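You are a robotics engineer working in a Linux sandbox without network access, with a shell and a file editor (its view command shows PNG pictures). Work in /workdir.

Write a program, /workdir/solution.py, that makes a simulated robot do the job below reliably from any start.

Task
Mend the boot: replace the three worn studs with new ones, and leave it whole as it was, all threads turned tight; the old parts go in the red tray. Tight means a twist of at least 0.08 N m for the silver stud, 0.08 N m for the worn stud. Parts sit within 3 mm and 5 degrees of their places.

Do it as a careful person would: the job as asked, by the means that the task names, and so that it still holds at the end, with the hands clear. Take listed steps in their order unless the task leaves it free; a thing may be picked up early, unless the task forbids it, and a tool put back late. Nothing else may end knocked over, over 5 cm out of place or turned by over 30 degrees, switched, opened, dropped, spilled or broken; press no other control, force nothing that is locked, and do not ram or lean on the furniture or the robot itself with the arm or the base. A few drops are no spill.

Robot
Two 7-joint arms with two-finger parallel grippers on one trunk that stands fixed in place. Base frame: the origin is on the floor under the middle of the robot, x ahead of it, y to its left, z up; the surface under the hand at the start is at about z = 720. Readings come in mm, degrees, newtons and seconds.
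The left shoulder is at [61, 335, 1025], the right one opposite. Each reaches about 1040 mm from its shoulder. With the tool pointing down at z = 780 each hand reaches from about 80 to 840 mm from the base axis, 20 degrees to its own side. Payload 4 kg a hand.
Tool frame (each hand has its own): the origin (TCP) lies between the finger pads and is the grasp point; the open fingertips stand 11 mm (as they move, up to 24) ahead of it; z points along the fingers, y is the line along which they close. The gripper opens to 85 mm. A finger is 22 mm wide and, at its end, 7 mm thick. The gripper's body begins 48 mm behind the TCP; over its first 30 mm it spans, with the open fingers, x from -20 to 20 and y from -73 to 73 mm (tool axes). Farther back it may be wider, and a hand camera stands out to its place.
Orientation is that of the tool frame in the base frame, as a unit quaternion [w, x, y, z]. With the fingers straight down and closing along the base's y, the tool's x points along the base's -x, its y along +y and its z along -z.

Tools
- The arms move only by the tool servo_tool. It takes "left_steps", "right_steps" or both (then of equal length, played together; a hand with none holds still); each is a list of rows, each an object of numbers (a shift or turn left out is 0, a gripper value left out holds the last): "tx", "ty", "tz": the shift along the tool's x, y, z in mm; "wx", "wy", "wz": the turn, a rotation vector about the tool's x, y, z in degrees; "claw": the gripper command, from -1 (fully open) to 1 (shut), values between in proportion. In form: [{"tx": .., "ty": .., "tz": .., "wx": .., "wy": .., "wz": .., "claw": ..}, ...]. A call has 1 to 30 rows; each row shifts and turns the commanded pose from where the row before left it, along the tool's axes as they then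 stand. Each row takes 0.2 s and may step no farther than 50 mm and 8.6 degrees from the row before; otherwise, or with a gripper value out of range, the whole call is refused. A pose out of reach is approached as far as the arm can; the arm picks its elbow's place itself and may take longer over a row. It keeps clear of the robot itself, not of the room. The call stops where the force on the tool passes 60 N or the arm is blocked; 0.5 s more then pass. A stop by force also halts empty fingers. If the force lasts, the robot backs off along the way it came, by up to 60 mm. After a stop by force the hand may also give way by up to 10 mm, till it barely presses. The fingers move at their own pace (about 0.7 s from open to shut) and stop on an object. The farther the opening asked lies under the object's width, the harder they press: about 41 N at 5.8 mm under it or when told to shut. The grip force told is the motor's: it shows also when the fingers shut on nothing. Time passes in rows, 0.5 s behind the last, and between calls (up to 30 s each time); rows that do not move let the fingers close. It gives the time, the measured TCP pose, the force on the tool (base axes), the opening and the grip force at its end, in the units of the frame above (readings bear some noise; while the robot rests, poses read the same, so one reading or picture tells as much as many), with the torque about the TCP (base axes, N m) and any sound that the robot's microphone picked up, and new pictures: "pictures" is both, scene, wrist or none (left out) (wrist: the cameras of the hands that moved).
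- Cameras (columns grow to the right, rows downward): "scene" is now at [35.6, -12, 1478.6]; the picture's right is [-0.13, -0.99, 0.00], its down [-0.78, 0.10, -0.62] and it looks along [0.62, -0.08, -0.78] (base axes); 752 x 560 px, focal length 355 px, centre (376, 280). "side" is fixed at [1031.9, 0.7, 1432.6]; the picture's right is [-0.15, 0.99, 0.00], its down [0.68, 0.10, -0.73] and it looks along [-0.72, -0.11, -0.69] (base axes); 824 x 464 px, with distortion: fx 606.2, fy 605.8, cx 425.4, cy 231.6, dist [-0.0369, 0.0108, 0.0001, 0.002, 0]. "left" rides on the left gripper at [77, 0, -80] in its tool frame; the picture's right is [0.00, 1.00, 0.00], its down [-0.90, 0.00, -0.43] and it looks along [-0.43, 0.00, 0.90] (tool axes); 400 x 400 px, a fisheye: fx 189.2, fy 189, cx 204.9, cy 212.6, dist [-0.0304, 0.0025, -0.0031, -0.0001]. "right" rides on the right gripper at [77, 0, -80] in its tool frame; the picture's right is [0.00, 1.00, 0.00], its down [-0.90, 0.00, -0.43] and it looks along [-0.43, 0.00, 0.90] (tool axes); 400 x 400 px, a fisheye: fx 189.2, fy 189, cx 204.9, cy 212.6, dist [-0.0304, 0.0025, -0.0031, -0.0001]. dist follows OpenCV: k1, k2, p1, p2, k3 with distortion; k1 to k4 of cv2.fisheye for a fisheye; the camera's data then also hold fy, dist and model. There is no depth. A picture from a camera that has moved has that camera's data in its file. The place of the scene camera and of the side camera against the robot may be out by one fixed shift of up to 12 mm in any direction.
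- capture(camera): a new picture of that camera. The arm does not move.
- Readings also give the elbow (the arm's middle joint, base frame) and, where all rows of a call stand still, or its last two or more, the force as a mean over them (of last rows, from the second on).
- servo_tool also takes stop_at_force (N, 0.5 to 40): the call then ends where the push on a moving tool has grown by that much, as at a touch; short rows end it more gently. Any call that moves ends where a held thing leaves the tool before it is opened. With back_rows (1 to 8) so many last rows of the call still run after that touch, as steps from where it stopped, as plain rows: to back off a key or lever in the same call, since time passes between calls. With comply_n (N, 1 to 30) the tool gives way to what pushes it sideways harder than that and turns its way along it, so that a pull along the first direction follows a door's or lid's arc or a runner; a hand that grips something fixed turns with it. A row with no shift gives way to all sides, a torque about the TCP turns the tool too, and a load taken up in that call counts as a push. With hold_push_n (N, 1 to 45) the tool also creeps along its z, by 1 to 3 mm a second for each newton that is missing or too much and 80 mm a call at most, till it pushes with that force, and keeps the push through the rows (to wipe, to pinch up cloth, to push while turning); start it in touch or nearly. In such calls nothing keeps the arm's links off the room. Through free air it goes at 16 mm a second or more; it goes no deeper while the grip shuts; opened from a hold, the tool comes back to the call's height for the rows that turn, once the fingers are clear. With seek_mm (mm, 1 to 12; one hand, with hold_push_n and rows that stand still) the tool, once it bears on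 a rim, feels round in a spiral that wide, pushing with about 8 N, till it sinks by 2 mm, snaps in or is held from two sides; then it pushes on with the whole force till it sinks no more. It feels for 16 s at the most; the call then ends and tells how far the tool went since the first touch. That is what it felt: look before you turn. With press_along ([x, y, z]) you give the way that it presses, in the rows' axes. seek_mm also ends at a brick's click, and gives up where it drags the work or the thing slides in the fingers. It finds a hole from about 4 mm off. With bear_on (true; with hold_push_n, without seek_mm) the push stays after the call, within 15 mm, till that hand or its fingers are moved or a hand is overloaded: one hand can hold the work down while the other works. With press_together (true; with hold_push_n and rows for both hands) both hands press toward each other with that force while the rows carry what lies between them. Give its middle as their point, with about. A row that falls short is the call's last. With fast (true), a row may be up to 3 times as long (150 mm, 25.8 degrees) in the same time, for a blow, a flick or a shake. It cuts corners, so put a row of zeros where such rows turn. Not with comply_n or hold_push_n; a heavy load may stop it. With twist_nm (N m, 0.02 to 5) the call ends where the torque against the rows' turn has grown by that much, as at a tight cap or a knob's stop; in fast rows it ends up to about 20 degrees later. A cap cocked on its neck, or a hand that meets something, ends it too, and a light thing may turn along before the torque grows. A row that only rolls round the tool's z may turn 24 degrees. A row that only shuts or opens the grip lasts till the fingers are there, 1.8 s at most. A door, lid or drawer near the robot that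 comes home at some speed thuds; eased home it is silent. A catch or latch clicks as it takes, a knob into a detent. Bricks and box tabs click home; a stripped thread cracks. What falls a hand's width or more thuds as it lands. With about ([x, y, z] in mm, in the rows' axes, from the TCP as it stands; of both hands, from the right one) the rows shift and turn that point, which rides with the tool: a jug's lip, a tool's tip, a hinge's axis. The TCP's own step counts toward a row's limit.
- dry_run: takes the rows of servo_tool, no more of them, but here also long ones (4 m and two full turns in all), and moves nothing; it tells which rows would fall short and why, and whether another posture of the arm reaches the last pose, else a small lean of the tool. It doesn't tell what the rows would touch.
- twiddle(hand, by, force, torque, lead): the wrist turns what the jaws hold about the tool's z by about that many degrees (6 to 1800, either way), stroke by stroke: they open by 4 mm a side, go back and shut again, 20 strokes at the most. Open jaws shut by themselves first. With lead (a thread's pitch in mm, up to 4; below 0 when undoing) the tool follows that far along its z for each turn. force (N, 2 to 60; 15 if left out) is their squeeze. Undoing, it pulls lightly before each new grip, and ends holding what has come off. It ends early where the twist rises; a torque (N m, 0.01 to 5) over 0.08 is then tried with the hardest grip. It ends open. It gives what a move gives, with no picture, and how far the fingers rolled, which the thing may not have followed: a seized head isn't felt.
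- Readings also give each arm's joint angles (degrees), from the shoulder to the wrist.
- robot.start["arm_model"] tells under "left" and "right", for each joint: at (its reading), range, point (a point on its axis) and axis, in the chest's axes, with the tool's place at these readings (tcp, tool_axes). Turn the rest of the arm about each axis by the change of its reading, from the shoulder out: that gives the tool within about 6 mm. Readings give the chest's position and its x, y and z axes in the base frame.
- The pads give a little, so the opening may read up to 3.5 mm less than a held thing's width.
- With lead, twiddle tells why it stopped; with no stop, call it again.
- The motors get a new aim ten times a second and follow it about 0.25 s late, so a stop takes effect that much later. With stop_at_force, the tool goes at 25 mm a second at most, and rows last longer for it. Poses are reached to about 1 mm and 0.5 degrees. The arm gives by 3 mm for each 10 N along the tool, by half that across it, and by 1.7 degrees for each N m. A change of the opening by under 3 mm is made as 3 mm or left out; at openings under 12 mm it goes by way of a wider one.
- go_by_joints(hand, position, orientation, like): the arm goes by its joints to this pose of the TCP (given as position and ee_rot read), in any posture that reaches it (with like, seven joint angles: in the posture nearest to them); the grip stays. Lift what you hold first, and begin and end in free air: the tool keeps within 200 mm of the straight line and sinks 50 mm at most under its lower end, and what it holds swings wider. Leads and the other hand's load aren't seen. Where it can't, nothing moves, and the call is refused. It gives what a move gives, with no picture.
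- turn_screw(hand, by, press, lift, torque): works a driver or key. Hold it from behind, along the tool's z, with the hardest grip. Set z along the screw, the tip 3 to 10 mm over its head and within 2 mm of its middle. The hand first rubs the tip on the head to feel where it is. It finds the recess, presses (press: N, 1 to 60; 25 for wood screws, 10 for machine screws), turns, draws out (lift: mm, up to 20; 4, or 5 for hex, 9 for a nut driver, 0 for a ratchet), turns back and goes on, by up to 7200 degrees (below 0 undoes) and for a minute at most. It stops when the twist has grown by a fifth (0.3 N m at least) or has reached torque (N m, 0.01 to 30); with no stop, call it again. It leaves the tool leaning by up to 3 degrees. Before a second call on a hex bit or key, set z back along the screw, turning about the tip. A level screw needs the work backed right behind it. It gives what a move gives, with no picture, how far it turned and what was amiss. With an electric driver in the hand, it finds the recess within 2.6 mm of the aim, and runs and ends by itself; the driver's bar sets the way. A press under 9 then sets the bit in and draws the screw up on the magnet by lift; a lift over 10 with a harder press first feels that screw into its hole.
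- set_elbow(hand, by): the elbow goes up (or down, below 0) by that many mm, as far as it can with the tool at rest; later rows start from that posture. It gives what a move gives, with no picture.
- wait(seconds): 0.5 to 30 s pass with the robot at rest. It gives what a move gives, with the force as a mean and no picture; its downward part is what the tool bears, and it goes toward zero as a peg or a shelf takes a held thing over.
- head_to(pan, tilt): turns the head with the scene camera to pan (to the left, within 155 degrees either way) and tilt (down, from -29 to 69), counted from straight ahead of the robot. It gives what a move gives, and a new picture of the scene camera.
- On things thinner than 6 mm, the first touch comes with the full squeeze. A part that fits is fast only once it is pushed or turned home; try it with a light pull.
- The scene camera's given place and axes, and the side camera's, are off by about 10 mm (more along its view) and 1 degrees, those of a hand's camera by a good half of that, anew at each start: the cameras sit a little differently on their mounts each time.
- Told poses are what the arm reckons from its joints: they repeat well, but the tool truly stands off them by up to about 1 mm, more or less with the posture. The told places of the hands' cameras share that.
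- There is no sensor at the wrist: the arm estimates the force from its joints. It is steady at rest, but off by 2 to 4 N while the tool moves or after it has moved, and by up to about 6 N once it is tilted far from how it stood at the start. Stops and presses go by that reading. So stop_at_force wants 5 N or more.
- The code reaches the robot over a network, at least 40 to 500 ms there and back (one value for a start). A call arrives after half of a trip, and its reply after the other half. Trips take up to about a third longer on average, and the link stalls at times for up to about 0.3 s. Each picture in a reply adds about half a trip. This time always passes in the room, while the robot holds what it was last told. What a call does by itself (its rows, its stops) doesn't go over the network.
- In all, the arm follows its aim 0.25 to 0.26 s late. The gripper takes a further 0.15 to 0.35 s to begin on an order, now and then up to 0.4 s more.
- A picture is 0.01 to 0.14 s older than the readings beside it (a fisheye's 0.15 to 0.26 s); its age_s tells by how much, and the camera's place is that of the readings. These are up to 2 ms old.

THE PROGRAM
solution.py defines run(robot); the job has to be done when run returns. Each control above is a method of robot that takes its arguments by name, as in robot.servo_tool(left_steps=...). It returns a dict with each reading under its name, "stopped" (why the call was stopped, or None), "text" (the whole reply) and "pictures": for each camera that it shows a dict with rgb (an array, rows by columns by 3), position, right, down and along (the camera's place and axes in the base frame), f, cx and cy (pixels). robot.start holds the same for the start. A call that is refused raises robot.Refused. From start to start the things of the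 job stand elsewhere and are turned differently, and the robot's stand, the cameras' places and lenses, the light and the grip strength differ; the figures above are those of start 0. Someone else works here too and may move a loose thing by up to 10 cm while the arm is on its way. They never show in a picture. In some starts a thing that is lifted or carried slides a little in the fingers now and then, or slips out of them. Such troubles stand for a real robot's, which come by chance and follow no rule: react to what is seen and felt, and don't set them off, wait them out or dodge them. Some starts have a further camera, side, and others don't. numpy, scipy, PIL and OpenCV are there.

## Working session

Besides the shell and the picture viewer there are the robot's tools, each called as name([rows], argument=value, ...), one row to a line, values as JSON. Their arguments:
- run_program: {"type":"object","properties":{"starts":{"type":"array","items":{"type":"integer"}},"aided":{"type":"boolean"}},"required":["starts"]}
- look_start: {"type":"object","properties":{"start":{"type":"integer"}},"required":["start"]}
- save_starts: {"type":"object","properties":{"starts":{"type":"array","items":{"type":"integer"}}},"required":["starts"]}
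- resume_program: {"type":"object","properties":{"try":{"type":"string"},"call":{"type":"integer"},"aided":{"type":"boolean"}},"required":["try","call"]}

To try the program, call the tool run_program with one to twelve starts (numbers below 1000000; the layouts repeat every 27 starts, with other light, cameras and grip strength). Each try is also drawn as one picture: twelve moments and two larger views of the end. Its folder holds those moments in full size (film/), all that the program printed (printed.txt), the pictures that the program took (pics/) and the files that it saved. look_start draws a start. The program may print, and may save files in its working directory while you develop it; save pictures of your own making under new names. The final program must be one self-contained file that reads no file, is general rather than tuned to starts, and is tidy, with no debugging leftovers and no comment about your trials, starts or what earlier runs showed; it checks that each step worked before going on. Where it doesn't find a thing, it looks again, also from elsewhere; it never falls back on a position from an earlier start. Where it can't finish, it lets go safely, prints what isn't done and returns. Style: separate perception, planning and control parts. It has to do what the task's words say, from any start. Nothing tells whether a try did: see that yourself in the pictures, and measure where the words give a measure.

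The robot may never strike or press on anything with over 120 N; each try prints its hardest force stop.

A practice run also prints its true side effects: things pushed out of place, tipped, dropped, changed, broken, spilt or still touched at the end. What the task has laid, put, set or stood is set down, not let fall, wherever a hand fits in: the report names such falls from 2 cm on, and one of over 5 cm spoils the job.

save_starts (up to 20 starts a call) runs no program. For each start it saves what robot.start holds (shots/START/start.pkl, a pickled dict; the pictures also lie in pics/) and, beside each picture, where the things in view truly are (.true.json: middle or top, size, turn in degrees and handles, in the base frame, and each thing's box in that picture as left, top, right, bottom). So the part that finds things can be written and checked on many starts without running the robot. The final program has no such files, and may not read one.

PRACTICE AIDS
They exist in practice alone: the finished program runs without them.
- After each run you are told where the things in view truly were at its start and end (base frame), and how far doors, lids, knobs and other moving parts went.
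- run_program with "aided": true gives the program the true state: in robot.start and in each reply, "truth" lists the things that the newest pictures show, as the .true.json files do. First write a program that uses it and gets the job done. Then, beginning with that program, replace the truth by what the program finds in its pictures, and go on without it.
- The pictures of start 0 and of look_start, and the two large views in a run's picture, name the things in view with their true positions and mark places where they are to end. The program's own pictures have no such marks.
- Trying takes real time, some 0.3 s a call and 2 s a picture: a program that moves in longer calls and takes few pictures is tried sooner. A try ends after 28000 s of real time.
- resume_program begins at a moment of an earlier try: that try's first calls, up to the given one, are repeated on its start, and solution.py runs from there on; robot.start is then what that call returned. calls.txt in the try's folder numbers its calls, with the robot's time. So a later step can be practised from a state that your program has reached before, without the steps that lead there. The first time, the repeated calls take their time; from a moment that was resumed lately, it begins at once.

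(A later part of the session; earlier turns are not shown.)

```bash
cd /workdir && cat src/30_room.py src/34_plans.py
```

```text
# ======================================================================================================
# Planning: what stands where, what the arm can reach and the ways there
# ======================================================================================================

@dataclass
class Bench:
    """What is known of the work place. The boot's pose is that of its sole, the block's that of its top."""
    table: float
    boot: Pose
    block: Pose
    tray: Pose = None
    loose: list = field(default_factory=list)       # the studs that lie about
    vacant: list = field(default_factory=list)      # the sockets without a stud

    @classmethod
    def about(cls, boot):
        """The bench as it may be expected round a boot."""
        return cls(boot.p[2] - SOLE_TOP, boot, boot * Pose.flat(*BLOCK_FROM_BOOT, BLOCK_TOP - SOLE_TOP, 0))

    def socket(self, index):
        return self.boot(SOCKETS[index])

    def forget(self, place):
        self.loose = [stud for stud in self.loose if apart(stud.middle, place) > 15]

    @property
    def board(self):
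        return self.block(box(*BOARD))

    def surfaces(self):
        """The level tops that a stud may lie on, as (outline, height), lowest first."""
        tops = [(self.board, self.table + BOARD_TOP)]
        if self.tray:
            tops.append((self.tray(box(0, 0, *TRAY_HALF)), self.tray.p[2] + TRAY_FLOOR))
        return tops + [(self.boot(box(*PLATE)), self.table + PLATE_TOP),
                       (self.block(box(*BLOCK)), self.block.p[2]), (self.boot(SOLE), self.boot.p[2])]

    def solids(self, without=None):
        """All obstacles as upright prisms (outline, bottom, top), but for the stud at `without`."""
        sole = self.boot.p[2]
        standing = self.surfaces()[:-1] + [(self.boot(post + ring(POST_RADIUS)), sole) for post in POSTS]
        if self.tray:
            (a, b), half = TRAY_HALF, TRAY_WALL / 2
            walls = [box(side * (a - half), 0, half, b) for side in (-1, 1)]
            walls += [box(0, side * (b - half), a, half) for side in (-1, 1)]
            standing += [(self.tray(wall), self.tray.p[2] + TRAY_RIM) for wall in walls]
        studs = [(place, 10, place[2] + 17) for place in self.boot(SOCKETS)]
        studs += [(stud.middle, 12, stud.middle[2] + 12) for stud in self.loose]
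        return ([(outline, self.table, top) for outline, top in standing]
                + [(self.boot(outline), sole - depth, sole) for outline, depth in UPPERS]
                + [(place[:2] + ring(radius), top - 24, top) for place, radius, top in studs
                   if without is None or apart(place, without) > 12])

    def height_at(self, place):
        tops = [top for outline, top in self.surfaces() if inside(outline, place) >= 0 and top < place[2] + 20]
        return max([self.table, *tops])

    def on_sole(self, place):
        return place[2] > self.boot.p[2] - 20

    def into_plate(self, place):
        """How far a place lies inside the edge of the plate that the boot's stand rests on; below 0 outside."""
        return -np.inf if self.on_sole(place) else inside(self.boot(box(*PLATE)), place)

    def on_block(self, place):
        return inside(self.block(box(*BLOCK)), place) >= 0

    def in_hole(self, stud):
        return stud.tilt < 10 and apart(self.block(HOLES), stud.middle).min() < 0.5

    def in_tray(self, place):
        return self.tray is not None and inside(self.tray(box(0, 0, *TRAY_HALF)), place) > -3

    def in_socket(self, place):
        return self.on_sole(place) and apart(self.boot(np.delete(SOCKETS, self.vacant, axis=0)), place).min() < 12

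    def likelihood(self, place, change):
        """How likely a spot in a picture is a loose stud, going by its place and by how much that has changed."""
        if self.in_socket(place):
            return 0.0
        if self.in_tray(place) or self.into_plate(place) > -3:
            return max(0.2, 2 * change)
        return max(1 / (1 + (min(inside(self.board, place), 0) / 80) ** 2), 2 * change)

    def height_under_tray(self, middle):
        return self.table + BOARD_TOP * (inside(self.board, middle) > 0)


def inside(outline, place):
    """How far a place lies inside an outline; below 0 outside."""
    return cv2.pointPolygonTest(outline[:, :2].astype(np.float32), (float(place[0]), float(place[1])), True)


class Room:
    """Distances to the obstacles on the bench."""
    SIZE = 1000

    def __init__(self, bench, without=None):
        self.floor = bench.table
        self.corner = bench.boot.p[:2] - self.SIZE / 2
        free = defaultdict(lambda: np.ones((self.SIZE, self.SIZE), np.uint8))
        for outline, bottom, top in bench.solids(without):
            drawn(None, outline[:, :2] - self.corner, 0, free[round(bottom), round(top)])
        self.layers = [(*heights, cv2.distanceTransform(image, cv2.DIST_L2, 5)) for heights, image in free.items()]
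        self.top = max(top for _, top in free)

    def distance(self, points, above=-np.inf):
        """From points to the nearest obstacle that is higher than `above`."""
        cells = np.clip(points[..., :2] - self.corner + 0.5, 0, self.SIZE - 1).astype(int)
        z = points[..., 2]
        nearest = z - self.floor if self.floor > above else np.full(z.shape, 1000.0)
        for bottom, top, aside in self.layers:
            if top > above:
                nearest = np.minimum(nearest, np.hypot(aside[cells[..., 1], cells[..., 0]], z - z.clip(bottom, top)))
        return nearest

    def in_sight(self, eye, target, size=10.0):
        along = np.arange(3 * size, length(eye - target), 5.0)
        return self.distance(target + along[:, None] * unit(eye - target)).min() > size


@functools.lru_cache
def hand_balls(gap):
    """Balls (x, y, z, radius) in tool axes that mark the skin of the gripper, its camera and the wrist."""
    points = []
    for part in gripper_parts(gap):
        lower, upper = part[:4], part[4:]
        spacing = 6 if lower[0, 2] > 0 else 13
        for share in np.linspace(0, 1, math.ceil((lower[0, 2] - upper[0, 2]) / spacing) + 1):
            corners = lower + share * (upper - lower)
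            points += [*corners, *(corners[[0, 1, 2]] + corners[[2, 3, 3]]) / 2]
    points += itertools.product((-54, -40), (-17, 0, 17), (-84, -104, -123))
    balls = [(*point, 0) for point in points] + [(84, 0, -94, 26), (50, 0, -105, 22)]
    balls += [(47, y, -162, 30) for y in (-25, 25)]
    return np.array(balls + [(0, 0, z, 46) for z in np.linspace(-125, -WRIST_TO_TCP, 7)])


class Linkage:
    """The reach of one arm, reckoned with its elbow up."""
    ROLL_LIMIT, TWIST_LIMIT, LEAST_BEND = 160.0, 130.0, 25.0

    def __init__(self, shoulder):
        self.shoulder = np.array(shoulder, float)

    def outward(self, place):
        return azimuth(np.asarray(place)[:2] - self.shoulder[:2])

    @staticmethod
    def wrist(pose):
        return pose.p - WRIST_TO_TCP * pose.z

    def stretch(self, pose):
        return length(self.wrist(pose) - self.shoulder)

    def strain(self, places):
        """The stretch that it takes to have the fingertips at all of these places with the hand upright."""
        return max(self.stretch(Pose(place + FINGERTIP * UP, pointing(0))) for place in places)

    def elbow(self, pose):
        along = unit(self.wrist(pose) - self.shoulder)
        span = min(self.stretch(pose), UPPER_ARM + FOREARM - 1)
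        foot = (span ** 2 + UPPER_ARM ** 2 - FOREARM ** 2) / (2 * span)
        rise = math.sqrt(max(UPPER_ARM ** 2 - foot ** 2, 0))
        return self.shoulder + foot * along + rise * unit(UP - along[2] * along)

    def wrist_angles(self, pose):
        """The wrist's three angles: the forearm's twist, the bend, and the roll (0: camera facing outward)."""
        elbow = self.elbow(pose)
        forearm = unit(self.wrist(pose) - elbow)
        hinge = unit(np.cross(elbow - self.shoulder, forearm))
        twist = azimuth((pose.z @ np.cross(hinge, forearm), pose.z @ hinge))
        return twist, angle_between(forearm, pose.z), azimuth(forearm @ pose.R)

    def roll(self, pose):
        return self.wrist_angles(pose)[2]

    def joints(self, pose):
        """About the joint angles of a right arm with the tool pointing down at this pose."""
        upper, fore = self.elbow(pose) - self.shoulder, self.wrist(pose) - self.elbow(pose)
        _, bend, roll = self.wrist_angles(pose)
        return np.array([self.outward(pose.p), angle_between(upper, UP), 0, angle_between(upper, fore), 0, bend, roll])

    def reaches(self, pose):
        twist, bend, roll = self.wrist_angles(pose)
        return (self.stretch(pose) <= REACH and abs(twist) < self.TWIST_LIMIT and self.LEAST_BEND < bend < 110
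                and abs(roll) <= self.ROLL_LIMIT)

    def within_reach(self, pose, about=None):
        """The pose, leaned as far as it takes to keep both the elbow and the wrist from going straight."""
        too_far = self.stretch(pose) > REACH
        axis = level(self.outward(pose.p) + (-90 if too_far else 90))
        for lean in range(0, 50, 2):
            leaned = pose.turned(lean * axis, about)
            twist, bend, _ = self.wrist_angles(leaned)
            if self.stretch(leaned) <= REACH if too_far else bend > self.LEAST_BEND and abs(twist) < self.TWIST_LIMIT:
                break
        return leaned

    def clearance(self, room, poses, gap, above=-np.inf):
        """The least distance of the hand and the forearm from the obstacles, over all poses."""
        balls = hand_balls(math.ceil(gap))
        shares = np.linspace(0.15, 0.9, 6)[:, None]
        centres = np.array([np.vstack([pose(balls[:, :3]), self.wrist(pose) * (1 - shares) + self.elbow(pose) * shares])
                            for pose in poses])
        return (room.distance(centres, above) - np.r_[balls[:, 3], np.full(len(shares), 46)]).min()

    def column(self, pose, z):
        """The poses from this one straight up to the height z, kept within reach."""
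        rise = max(z - pose.p[2], 0)
        heights = np.linspace(0, rise, math.ceil(rise / 30) + 1)
        return [self.within_reach(pose.shifted(height * UP)) for height in heights]

    def glide(self, start, goal):
        """Poses along the straight line to the goal, turning the way round that the wrist allows."""
        (swing, facing), (goal_swing, goal_facing) = swing_and_facing(start.R), swing_and_facing(goal.R)
        roll_change = self.roll(goal) - self.roll(start)
        turn = roll_change + wrap(goal_facing - facing - roll_change)
        angle = math.hypot(turn, length(goal_swing - swing))
        count = max(1, math.ceil(length(goal.p - start.p) / 40), math.ceil(angle / 8))
        return [self.within_reach(Pose(start.p + share * (goal.p - start.p),
                                       spin(swing + share * (goal_swing - swing)) @ pointing(facing + share * turn)))
                for share in np.linspace(0, 1, count + 1)]

    def route(self, room, start, goal, gap, margin=18.0):
        """A way up, across and down, as low as the obstacles allow: a list of legs."""
        if self.clearance(room, [goal], gap) < 0.5:
            raise Trouble('there is no room for the hand at the next pose')
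        margin = min([margin] + [0.9 * self.clearance(room, [end], gap) for end in (start, goal)])
        lowest = max(start.p[2], goal.p[2])
        for z in (None, *np.arange(lowest, max(lowest, room.top) + 160, 20)):
            up, down = ([end] if z is None else self.column(end, z) for end in (start, goal))
            across = self.glide(up[-1], down[-1])
            dense = [Pose((a.p + b.p) / 2, a.R) for a, b in zip(across, across[1:])] + across
            needed = margin if length(up[-1].p - down[-1].p) < 30 else max(margin, 15)
            if self.clearance(room, dense, gap) >= max(needed, 4):
                return [leg for leg in (up[1:], across[1:], down[-2::-1]) if leg]
        raise Trouble('there is no free way to the next pose')
# ======================================================================================================
# Planning: views, grasps and turns
# ======================================================================================================

def pose_to_view(linkage, spot, inward=False):
    """The tool pose that has its camera at `spot` and looking down, on the hand's far side or else the near one."""
    roll, lean = (135, 10) if inward else (0, 25)
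    return linkage.within_reach(tool_with(spot, CAMERA, pointing(linkage.outward(spot) + roll, lean)), spot)


def pose_over_boot(linkage, bench):
    return pose_to_view(linkage, at_height(bench.boot.p - 60 * level(linkage.outward(bench.boot.p)), bench.table + 360))


def survey_poses(linkage, bench, shift):
    """Poses from which the hand's camera sees both sides of the boot, the board and the table before it."""
    board = bench.block([(-320, 275), (-120, 275), (80, 250), (90, 0), (-120, 0), (-320, 0)])
    spots = [(spot - 35 * level(linkage.outward(spot)), False) for spot in board]
    spots += [(bench.boot.p - 300 * level(azimuth(bench.boot.p) + side), True) for side in (-25, 25)]
    poses = [pose_to_view(linkage, at_height(spot + shift, bench.table + 310), inward) for spot, inward in spots]
    return [pose for pose in poses
            if 330 < linkage.stretch(pose) <= REACH and abs(linkage.roll(pose)) < linkage.ROLL_LIMIT]


STEEP = ((25, 0), (60, 0), (0, 0))        # where in the tool's x and y a thing may be that the camera is to show
SLANTED = (*STEEP, (120, 0), *itertools.product([55], (-70, 70, -100, 100, -135, 135)))


def poses_round(linkage, room, target, gap, rolls, nearest=60, offsets=STEEP):
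    """Tool poses that show the target from near by, one for each roll of the wrist that leaves room."""
    chosen = []
    for roll in rolls:
        for depth, extra, offset in itertools.product(range(nearest, 260, 25), (0, -20, 20, -40, 40), offsets):
            R = pointing(linkage.outward(target) + roll + extra)
            pose = linkage.within_reach(tool_with(target, (*offset, depth), R), target)
            if (linkage.reaches(pose) and room.in_sight(pose(CAMERA), target)
                    and linkage.clearance(room, linkage.column(pose, room.top + 50), gap) > 15):
                chosen.append(pose)
                break
    return chosen


def cheapest(linkage, room, options, ground, enough=8.0):
    """Of options (cost, pose, opening, ...) the one that is cheap, in reach and has room from above, or None."""
    best, least = None, np.inf
    for cost, pose, opening, *more in sorted(options, key=lambda option: option[0]):
        if cost >= least:
            break
        total = cost if linkage.reaches(pose) else np.inf
        for height in (pose.p[2], room.top + 50):
            if total < least:
                spare = min(linkage.clearance(room, linkage.column(pose, height), opening, ground + 1), enough)
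                total = cost + 4 * (1 - spare / enough) ** 2 if spare >= 1 else np.inf
        if total < least:
            best, least = (total, pose, opening, *more), total
    return best


def lowest_tip(pose, gap):
    return pose(np.vstack(gripper_parts(gap)[:2]))[:, 2].min()


def plan_touch(linkage, bench, things, roll):
    """The pose with the fingertips on the block, away from the things on it: (pose, opening)."""
    spots = bench.block([(0, 0), (-30, 0), (30, 0)])
    spot = max(spots, key=lambda at: min([40] + [apart(at, thing) for thing in things]))
    options = []
    for turn in range(-120, 121, 30):
        pose = Pose(spot + FINGERTIP * UP, pointing(linkage.outward(spot) + turn))
        options.append((abs(turn - roll) / 400, linkage.within_reach(pose, spot), 14))
    best = cheapest(linkage, Room(bench), options, spot[2], 30)
    if best is None:
        raise Trouble('there is no room on the block')
    return best[1:]


def level_lean(axis):
    """The tool's lean at which an axis that is fixed in it lies level."""
    return wrap(azimuth((axis[0], axis[2])), 180)


def pinches(stud, facings):
    """For each facing of the hand: (facing, the middle between the fingers' touches on the stud, its width)."""
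    skin = stud.pose(SHAPES[stud.kind].edges[0])
    for facing in facings:
        along = skin @ level(facing + 90)
        touches = [skin[np.abs(along - end) < 0.5].mean(0) for end in (along.min(), along.max())]
        yield facing, np.mean(touches, axis=0), np.ptp(along)


def pinch_cost(stud, R, width, failed):
    """How poor a grip is with these tool axes: wide, like one that failed, or such that a new stud won't lie flat."""
    cost = width / 3 + sum(3 for pose in failed
                           if apart(pose.p, stud.middle) < 30 and angle_between(pose.R[:, 0], R[:, 0]) < 25)
    if stud.kind == 'new' and abs(stud.tilt - 90) > 10:
        cost += max(abs(level_lean(stud.pose.z @ R)) - 30, 0) / 8 if abs(stud.pose.z @ R[:, 1]) < 0.3 else 8
    return cost


def plan_pick(linkage, bench, stud, failed):
    """A grasp from above for a loose stud, as (cost, pose, opening, the way to it), or None.

    Where room is short, the stud lies off the middle of the pads, or nearer to one finger, which sweeps it in.
    """
    room, ground = Room(bench, stud.middle), bench.height_at(stud.middle)
    facings = np.r_[stud.heading + np.arange(0, 360, 15), bench.block.yaw + np.arange(0, 360, 90)]
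    spreads = [(14, 0), (9, 0), (5, 0), (8, 8), (8, -8), (8, 16), (8, -16)]
    options = []
    for (facing, target, width), lean, side_lean in itertools.product(
            pinches(stud, facings), (0, *np.outer((5, 10, 20, 30, 40), (-1, 1)).flat), (0, -7, 7)):
        R = pointing(facing, lean, side_lean)
        if linkage.stretch(tool_with(target, (0, 0, FINGERTIP), R)) > REACH + 15:
            continue
        cost = pinch_cost(stud, R, width, failed) + abs(lean) / 15 + abs(side_lean) / 5
        cost += abs(wrap(facing - linkage.outward(target))) / 400
        for (spare, aside), along in itertools.product(spreads, (0, -3, 3, -5.5, 5.5, -8, 8)):
            opening = width + spare + 2 * abs(aside)
            dip = PAD_HALF * abs(R[2, 0]) + (opening / 2 + 7.5) * abs(R[2, 1]) + along * R[2, 0] + aside * R[2, 1]
            sink = min((target[2] - dip - ground - 1.5) / -R[2, 2], 10)
            if sink >= 3:
                options.append((cost + (14 - spare) / 8 + abs(aside) / 8 + (along / 5) ** 2,
                                tool_with(target, (along, aside, FINGERTIP - sink), R), opening))
    best = cheapest(linkage, room, options, ground)
    return best and (*best, linkage.column(best[1], best[1].p[2] + 30)[-1:])


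def plan_reaching_in(linkage, bench, stud, failed):
    """Like `plan_pick`, but with the hand leaning far outward, to get under the boot's edge.

    The wrist has to pass through straight for that, so the way starts upright and high, and is taken back after.
    """
    room, ground = Room(bench, stud.middle), bench.height_at(stud.middle)
    outward = linkage.outward(stud.middle)
    plans = []
    for (facing, target, width), lean, spare, aside in itertools.product(
            pinches(stud, outward + np.arange(-42, 43, 7)), (45, 58, 70), (14, 7), (0, -6, 6)):
        R, opening = pointing(facing, lean), width + spare + 2 * abs(aside)
        margin = min((target[2] - ground - 1.5) / (R[2, 0] - R[2, 2]), 8)
        pose = tool_with(target, (margin - PAD_HALF, aside, FINGERTIP - margin), R)
        before = pose.shifted(4 * UP - 65 * pose.z)
        high = at_height(before.p - 20 * level(facing), room.top + 30)
        way = [Pose(high, pointing(facing, share * lean)) for share in np.linspace(0, 1, 10)]
        way += [Pose(place, R) for place in np.linspace(high, before.p, 5)[1:]]
        if (margin < 3 or not linkage.reaches(way[0]) or not LEAST_STRETCH < linkage.stretch(before)
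                or linkage.stretch(pose) > REACH or linkage.clearance(room, way[::3], opening) < 6):
            continue
        inward = [Pose(place, R) for place in np.linspace(before.p, pose.p, 4)]
        room_left = min(linkage.clearance(room, inward, opening, ground + 1), 4)
        if room_left >= 1:
            cost = pinch_cost(stud, R, width, failed) + (14 - spare + abs(aside)) / 8 + (4 - room_left) / 2
            plans.append((cost + 2 + abs(lean - 58) / 20 + abs(facing - outward) / 60, pose, opening, way))
    return min(plans, key=lambda plan: plan[0], default=None)


RAISE_LEAN, RAISE_OPENING = 62.0, 32.0


def raising_grasp(stud_pose, ground):
    """The leaning grasp on a stud that lies flat: the fingertips take the hexagon and leave the pin free."""
    facing = azimuth(stud_pose.z) + 180
    reach = 2 * PAD_HALF * math.cos(math.radians(RAISE_LEAN)) - 1.4
    low_corner = at_height(stud_pose.p - reach * level(facing), ground + 0.8)
    return tool_with(low_corner, (-PAD_HALF, 0, FINGERTIP), pointing(facing, RAISE_LEAN))


def raising_cost(linkage, room, stud_pose, ground):
    """How awkward the leaning grasp is for the arm; infinite where it cannot be made."""
    pose = raising_grasp(stud_pose, ground)
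    twist, bend, _ = linkage.wrist_angles(pose)
    if not linkage.reaches(pose):
        return np.inf
    spare = linkage.clearance(room, [pose, pose.shifted(30 * UP)], RAISE_OPENING, ground + 1)
    if spare < 10:
        return np.inf
    return (max(linkage.stretch(pose) - 660, 0) / 40 + max(abs(twist) - 95, 0) / 20 + max(abs(bend - 75) - 20, 0) / 15
            + max(60 - spare, 0) / 25)


def can_raise(linkage, bench, stud):
    return (bench.on_block(stud.middle) and abs(stud.tilt - 90) < 10
            and raising_cost(linkage, Room(bench, stud.middle), stud.pose, bench.block.p[2]) < 4)


def plan_laying(linkage, raiser, bench, held):
    """The pose that lays a held new stud on the block, turned so that the arm `raiser` can raise it."""
    room, axis, ground, kind = Room(bench), held.z, bench.block.p[2], 'new'
    lean = np.clip(level_lean(axis), -30, 45) if abs(axis[1]) < 0.7 else 0
    options = []
    for spot, heading in itertools.product((-25, 25), range(0, 360, 10)):
        place = bench.block((spot, 0))
        awkward = [raising_cost(raiser, room, resting(kind, place, heading + slack, 90, ground), ground)
                   for slack in (-12, 12)]
        R = pointing(heading - azimuth(pointing(0, lean) @ axis), lean)
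        pose = linkage.within_reach(tool_with(place + 12 * UP, held(SHAPES[kind].middle), R), place + 12 * UP)
        lowest = min(lowest_tip(pose, RAISE_OPENING), (pose * held)(SHAPES[kind].edges[0])[:, 2].min())
        cost = min(max(awkward), 20) + (spot > 0) + abs(linkage.roll(pose)) / 400 + angle_between(pose.z, R[:, 2]) / 4
        options.append((cost, pose.shifted((ground - lowest) * UP), RAISE_OPENING))
    best = cheapest(linkage, room, options, ground, 20)
    if best is None:
        raise Trouble('there is no room on the block')
    return best[1]


def plan_standing(linkage, bench, held, facing):
    """The pose that has a held stud upright with its pin's end at the mouth of a hole: (pose, hole)."""
    lean = azimuth((-held.z[2], held.z[0]))
    options = []
    for hole, turn in itertools.product(bench.block(HOLES), (0, -30, 30, -60, 60)):
        pose = tool_with(hole, held((0, 0, -PIN_LENGTH)), pointing(facing + turn, lean))
        cost = abs(turn) / 60 + apart(hole, bench.block((-25, 0))) / 40 + apart(hole, linkage.shoulder) / 100
        options.append((cost, pose, RAISE_OPENING, hole))
    best = cheapest(linkage, Room(bench), options, bench.block.p[2], 20)
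    if best is None:
        raise Trouble("there is no room at the block's holes")
    return best[1], best[3]


def plan_drop(linkage, bench, held, taken):
    """The pose that sets a held worn stud on the tray's floor, away from the places taken: (pose, opening)."""
    tray, floor, shape, opening = bench.tray, bench.tray.p[2] + TRAY_FLOOR, SHAPES['worn'], 26
    options = []
    for x, y in itertools.product((-34, -17, 0, 17, 34), (-18, -9, 0, 9, 18)):
        place = tray((x, y))
        nearest = min([50] + [apart(place, other) for other in taken])
        for turn, lean in itertools.product(range(0, 360, 30), (0, 15, 30)) if nearest > 24 else ():
            pose = tool_with(place, held(shape.middle), pointing(tray.yaw + turn, lean))
            lowest = min(lowest_tip(pose, opening), (pose * held)(shape.edges[0])[:, 2].min())
            cost = (50 - nearest) / 10 + lean / 10 - math.hypot(x, y) / 30 + abs(linkage.roll(pose)) / 400
            options.append((cost, pose.shifted((floor - lowest) * UP), opening))
    best = cheapest(linkage, Room(bench), options, floor)
    if best is None:
        raise Trouble('there is no room for the hand in the tray')
    return best[1:]


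@dataclass
class Turning:
    """How a hand turns the upright stud whose axis goes through `foot`.

    The hand keeps its lean, faces between `low` and `high`, and has the stud at `offset` along the tool's x.
    """
    foot: np.ndarray
    lean: float
    offset: float
    low: float = 0.0
    high: float = 0.0
    OPENING = 25.0

    def grip(self, facing, height=2.0):
        """The grasp with the fingertips `height` above the foot."""
        rise = height + (self.offset + PAD_HALF) * math.sin(math.radians(self.lean))
        return tool_with(self.foot + rise * UP, (self.offset, 0, FINGERTIP), pointing(facing, self.lean))

    def arc(self, start, end, height=2.0):
        count = max(1, math.ceil(abs(end - start) / (8 if self.lean else 12) - 1e-6))
        return [self.grip(facing, height) for facing in np.linspace(start, end, count + 1)[1:]]

    def stud_at_mouth(self, kind):
        """In tool axes, the stud that is gripped at the sole while it stands at the mouth of its thread."""
        return Stud.at(kind, self.grip(0).inverse() * Pose.flat(*self.foot + (PIN_LENGTH - 0.5) * UP, 90))

    def first(self, flats, way):
        """The facing at which a stroke starts, lined up with flats that are gripped at the facing `flats`."""
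        return self.low + (flats - self.low + 1e-6) % 60 if way > 0 else self.high - (self.high - flats + 1e-6) % 60


def plan_turning(linkage, bench, foot):
    """The most upright way to turn the stud at `foot` in long enough strokes."""
    room, outward = Room(bench, foot), linkage.outward(foot)
    for lean, needed in ((0, 120), (12, 90), (20, 60), (28, 60), (28, 30)):
        turning = Turning(foot, lean, -4.0 if lean else 0.0)

        def free(turn):
            poses = [turning.grip(outward + side * turn, 10) for side in (-1, 1)]
            return (all(map(linkage.reaches, poses))
                    and linkage.clearance(room, poses, turning.OPENING, foot[2] + 20) > 5)

        half = 30 * len(list(itertools.takewhile(free, range(30, 151, 30))))
        if half >= needed:
            return replace(turning, low=outward - half, high=outward + half)
    raise Trouble('the socket is out of reach')


def plan_lifting(linkage, bench, stud, turning, height):
    """The grasp on a stud that stands in the block that suits its turning later on: (pose, opening)."""
    at_hole = replace(turning, foot=stud.pose.p)
    options = [(abs(wrap(facing - turning.high)) / 400, at_hole.grip(facing, height), 30)
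               for facing in stud.heading + np.arange(30, 360, 60)]
    best = cheapest(linkage, Room(bench, stud.middle), options, stud.pose.p[2], 15)
    if best is None:
        raise Trouble('there is no room to grip the stud in the block')
    return best[1:]
```

```bash
cd /workdir && cat src/40_arm.py src/44_skills.py
```

```text
# ======================================================================================================
# Control: moving one arm
# ======================================================================================================

SHUT = 0


class Arm:
    """One arm: its latest readings, the pose it was last told, and its basic moves."""

    def __init__(self, robot, side):
        self.robot, self.side = robot, side
        self.mirror = np.array([1, 1, 1, 1, 1, 1, 1] if side == 'right' else [-1, 1, -1, 1, -1, 1, -1])
        start = robot.start
        shoulder = np.array(start['arm_model'][side]['point'][1]) @ np.array(start['chest axes'])
        self.linkage = Linkage(shoulder + start['chest position'])
        self.parked = self.closed = False
        self.mount = self.white = None      # the camera's error on its mount, and how it shows white
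        self.load = None                    # the loose stud in the fingers, in tool axes
        self.read(start)
        self.aim = self.pose

    def read(self, reply):
        w, x, y, z = reply[self.side + '_ee_rot']
        self.pose = Pose(reply[self.side + '_position'], Rotation.from_quat([x, y, z, w]).as_matrix())
        self.gap = reply[self.side + '_finger_gap']
        self.force = np.array(reply[self.side + '_ft_force'])
        self.joints = reply[self.side + '_joint angles'] * self.mirror
        if not self.holding:
            self.load = None

    @property
    def holding(self):
        return self.closed and self.gap > 9

    def rows_to(self, pose):
        """The rows that take the commanded pose to this one."""
        shift, turn = self.aim.step_to(pose)
        rolling = length(turn[:2]) < 0.02 and length(shift[:2]) < 0.02
        if rolling:
            shift[:2] = turn[:2] = 0
        count = max(1, math.ceil(length(shift) / 48), math.ceil(length(turn) / (12.05 if rolling else 8.5)))
        rows = []
        for i in range(count):
            step = shift @ spin(turn * i / count) / count
            rows.append(dict(zip(('tx', 'ty', 'tz', 'wx', 'wy', 'wz'), map(float, [*step, *turn / count]))))
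        self.aim = self.aim * Pose(shift, spin(turn))
        return rows

    def play(self, steps, **options):
        """Goes through steps: a pose to go to, a number for an opening, or None to rest for a row.

        Returns why the arm was stopped, or None.
        """
        rows = []
        for step in steps:
            if isinstance(step, Pose):
                rows += self.rows_to(step)
            elif step is None:
                rows.append({})
            else:
                rows.append({'claw': float(1 - 2 * step / FULLY_OPEN)})
                self.closed = step == SHUT
        self.parked = False
        for first in range(0, len(rows), 30):
            reply = self.robot.servo_tool(**{self.side + '_steps': rows[first:first + 30]}, **options)
            self.read(reply)
            if reply['stopped']:
                self.aim = self.pose
                return reply['stopped']
        return None

    def move(self, steps, **options):
        """Plays steps that end in free air, where the measured pose corrects the commanded one."""
        stopped = self.play(steps, **options)
        shift, turn = self.pose.step_to(self.aim)
        self.aim = self.pose * Pose(shift * min(0.6, 0.7 / (length(shift) + 1e-9)),
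                                    spin(turn * min(0.6, 0.3 / (length(turn) + 1e-9))))
        return stopped

    def settle(self, pose, within=0.5):
        for _ in range(3):
            shift, turn = self.pose.step_to(pose)
            if length(shift) < within and length(turn) < 0.6:
                break
            self.move([pose, None])

    def travel(self, room, goal, gap=None):
        """Goes to a pose in free air, round the obstacles; with `gap`, the fingers first take that opening."""
        legs = self.linkage.route(room, self.aim, goal, gap or self.gap)
        steps = [step for leg in legs for step in (*leg, None)]
        if gap is not None and abs(gap - self.gap) > 2:
            steps.insert(len(legs[0]) if len(legs) > 1 and gap > self.gap else 0, gap)
        carrying = self.load is not None
        stopped = self.move(steps + [None])
        if carrying and not self.holding:
            raise Trouble('the stud slipped out of the fingers')
        shift, turn = self.pose.step_to(goal)
        if length(shift) > 8 or length(turn) > 4:
            raise Trouble(f'the {self.side} hand did not get where it was sent ({stopped})')

    def swing_to(self, goal):
        """Goes by the joints to a pose well above everything, and takes the elbow-up posture there."""
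        x, y, z, w = map(float, Rotation.from_matrix(goal.R).as_quat())
        like = self.linkage.joints(goal) * self.mirror
        try:
            self.read(self.robot.go_by_joints(hand=self.side, position=goal.p.tolist(), orientation=[w, x, y, z],
                                              like=like.tolist()))
        except self.robot.Refused:
            self.move(self.linkage.glide(self.aim, goal) + [None])
        self.aim = self.pose

    def rise(self, z):
        self.move(self.linkage.column(self.aim, z)[1:] + [None])

    def back_off(self):
        """Draws the hand up from whatever it was about; it keeps a loose stud and lets go of anything else."""
        self.aim = self.pose
        for _ in range(2):
            if self.closed and self.load is None:
                self.play([self.gap + 8] if self.gap < FULLY_OPEN - 8 else [FULLY_OPEN])
            if not self.play(self.linkage.column(self.aim, self.aim.p[2] + 30)[1:] + [None], stop_at_force=15):
                break
            self.load = None

    def line(self, goal, step):
        """Poses along the straight line from the commanded pose, at most `step` apart."""
        count = max(1, math.ceil(length(goal.p - self.aim.p) / step))
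        return [Pose(self.aim.p + (goal.p - self.aim.p) * (i + 1) / count, goal.R) for i in range(count)]

    def feel(self, goal, force=6.0, step=1.0):
        """Goes slowly toward a pose and tells whether it touched something on the way."""
        return self.play(self.line(goal, step), stop_at_force=force) is not None

    def look(self):
        picture = self.robot.capture(camera=self.side)['pictures'][self.side]
        return View(picture, self.mount, self.pose, self.gap)
# ======================================================================================================
# Control: what the fingers do
# ======================================================================================================

SLIDE = 11.0        # how far a stud may have slid down in the fingers
PULL = 5.0          # how far the arm is told to rise to draw on a stud; it gives, so this makes about 10 N


def descend(arm, pose):
    """Lowers the open hand to a pose that should be free."""
    arm.play(arm.line(pose.shifted(4 * UP), 4), stop_at_force=14)
    if arm.pose.p[2] > pose.p[2] + 7 or apart(arm.pose.p, pose.p) > 4:
        raise Trouble('the fingers met something on the way down')
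    arm.move([pose.shifted(3 * UP), None])
    arm.settle(pose.shifted(3 * UP))
    arm.move([pose, None])


@contextlib.contextmanager
def gone_in(arm, way):
    """Takes the hand along a way from its first pose, and back again whatever happens at the other end."""
    try:
        if len(way) > 1 and arm.move([*way[1:], None]):
            raise Trouble('the hand met something on its way')
        yield
    finally:
        if arm.closed and arm.load is None:
            arm.play([max(arm.gap + 8, 25)])
        arm.move([arm.aim.shifted(4 * UP), *way[::-1], None])


def take(arm, least=14.0, most=24.0):
    arm.play([SHUT])
    if not least < arm.gap < most:
        raise Trouble(f'the fingers shut to {arm.gap:.0f} mm, which is not a stud')


def touch_down(arm, pose, early=SLIDE, late=14.0):
    """Lowers the hand till it touches, which should be at about this pose; returns how much higher it was."""
    start = pose.shifted(early * UP)
    if arm.aim.p[2] > start.p[2] + 3 and arm.play(arm.line(start, 4), stop_at_force=12):
        raise Trouble('the hand touched something too early')
    if not arm.feel(pose.shifted(-late * UP)):
        raise Trouble('the hand found nothing to touch')
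    return arm.pose.p[2] - pose.p[2]


def skim_down(arm, pose):
    """Brings the fingertips just over the top that they should nearly touch at this pose; returns how much higher."""
    arm.settle(pose.shifted(22 * UP))
    rise = touch_down(arm, pose, early=4) + 0.8
    if abs(rise) > 3:
        raise Trouble('the fingers met something on the way down')
    arm.move([pose.shifted(rise * UP), None])
    arm.settle(pose.shifted(rise * UP))
    return rise


def let_go(arm, opening):
    arm.move([opening, *arm.linkage.column(arm.aim, arm.aim.p[2] + 35)[1:], None])


def check_held(arm):
    if not arm.holding:
        raise Trouble('the stud slipped out of the fingers')


def check_loose(arm):
    """Draws lightly on the stud that the fingers have taken, to be sure that it is not fast."""
    fast = arm.feel(arm.aim.shifted(12 * UP), force=9, step=2)
    check_held(arm)
    if fast:
        arm.load = None
        raise Trouble('the stud is not loose')


def stand_in_hole(arm, pose):
    """Feels the pin of a held stud into the hole at whose mouth it is at `pose`, and lets the stud go."""
    ahead = level(swing_and_facing(pose.R)[1])
    aside = np.cross(UP, ahead)

    def probe(offset, above):
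        goal = pose.shifted(offset[0] * ahead + offset[1] * aside)
        arm.move([arm.aim.shifted(max(goal.p[2] + above - arm.aim.p[2], 0) * UP), goal.shifted(above * UP), None])
        arm.settle(goal.shifted(above * UP))
        check_held(arm)
        return touch_down(arm, goal, early=above)

    flat = probe((7, 0), 8)
    for offset in ((0, 0), *ring(1.6, 6)[[0, 3, 1, 4, 2, 5]], *ring(3.0, 10)[[0, 5, 1, 6, 9, 4]]):
        if probe(offset, flat + 4) < flat - 1.0:
            let_go(arm, RAISE_OPENING)
            return
    raise Trouble('the pin did not find the hole')


def regrip(arm, turning, facing, start):
    """Opens at one facing and swings back to another."""
    arm.move([arm.pose, turning.OPENING, turning.grip(facing), *turning.arc(facing, start), None])


def comes_free(arm, turning, facing):
    """Draws on the stud that the fingers hold at the sole; if it comes along, lifts it clear of its socket."""
    grip = turning.grip(facing)
    arm.play([grip.shifted(PULL * UP), None, None])
    if arm.pose.p[2] - grip.p[2] > 0.6 * PULL and not arm.feel(grip.shifted((PULL + 10) * UP), force=9, step=2):
        arm.play([None])
        check_held(arm)
        if arm.pose.p[2] - grip.p[2] > PULL + 6 and arm.force[2] > -6:
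            return True
    check_held(arm)
    arm.play([grip])
    return False


def unscrew(arm, turning, facing):
    """Undoes the stud that the open fingers stand round, and ends holding it just above its socket."""
    turned = 0
    while turned < 2 * THREAD_TURN:
        arm.play([SHUT, turning.grip(facing, 2 + PULL), *turning.arc(facing, turning.high, 2 + PULL)])
        turned += turning.high - facing
        if comes_free(arm, turning, turning.high):
            return
        facing = turning.first(turning.high, 1)
        regrip(arm, turning, turning.high, facing)
    raise Trouble('the worn stud does not come off')


def start_thread(arm, turning, grip_height):
    """Sets the held stud on the socket and turns it till it holds against a pull. Returns the last facing."""
    for slid in (0, 0, 2.5, -2.5):
        way = replace(turning, offset=turning.offset + slid)
        contact = way.grip(way.high, grip_height + PIN_LENGTH)
        arm.settle(contact.shifted(SLIDE * UP))
        check_held(arm)
        height = grip_height + PIN_LENGTH + touch_down(arm, contact)
        arm.play([way.grip(way.high, height - 3), *way.arc(way.high, way.low, height - 4)])
        pressed = arm.pose.p[2]
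        arm.play([way.grip(way.low, height + PULL), None, None])
        check_held(arm)
        if arm.pose.p[2] - pressed < 2.7:
            return way.low
        arm.move([way.grip(way.low, height + 8), *way.arc(way.low, way.high, height + 8)])
    raise Trouble('the thread does not catch')


def seated(arm, turning, facing):
    """Turns on in small steps. A tight stud stays behind and wedges the shut fingers apart.

    Returns whether it did so, and the facing reached.
    """
    start = min(turning.high, (turning.low + turning.high) / 2 + 45)
    start -= (start - facing) % 60 if turning.high - turning.low > 120 else 0
    regrip(arm, turning, facing, start)
    take(arm)
    gaps = [arm.gap]
    for facing in np.arange(start - 5, max(start - 90, turning.low - 15), -5):
        arm.play([turning.grip(facing), None])
        gaps.append(arm.gap)
        if arm.gap > min(gaps) + 0.9:
            return True, facing
        if len(gaps) > 6 and np.ptp(gaps[-6:]) < 0.3:
            break
    return False, facing


def tighten(arm, turning, facing):
    """Turns the started stud in, stroke by stroke, till it is tight. Returns how far it turned."""
    turned = 0
    while turned < 2 * THREAD_TURN:
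        start = turning.first(facing, -1)
        regrip(arm, turning, facing, start)
        take(arm)
        flats, facing = min(arm.gap, FLATS + 0.3), start
        for end in (turning.low + 16, turning.low):
            stopped = arm.play(turning.arc(facing, end) + [None], twist_nm=0.3)
            check_held(arm)
            facing = end if not stopped else end + (swing_and_facing(arm.pose.R)[1] - end + 5) % 360 - 5
            if stopped or arm.gap > flats + 0.6:
                turned += start - facing
                tight, facing = seated(arm, turning, facing)
                if tight:
                    arm.move([turning.OPENING])
                    return turned
                break
        else:
            turned += start - facing
    raise Trouble('the new stud does not get tight')
```

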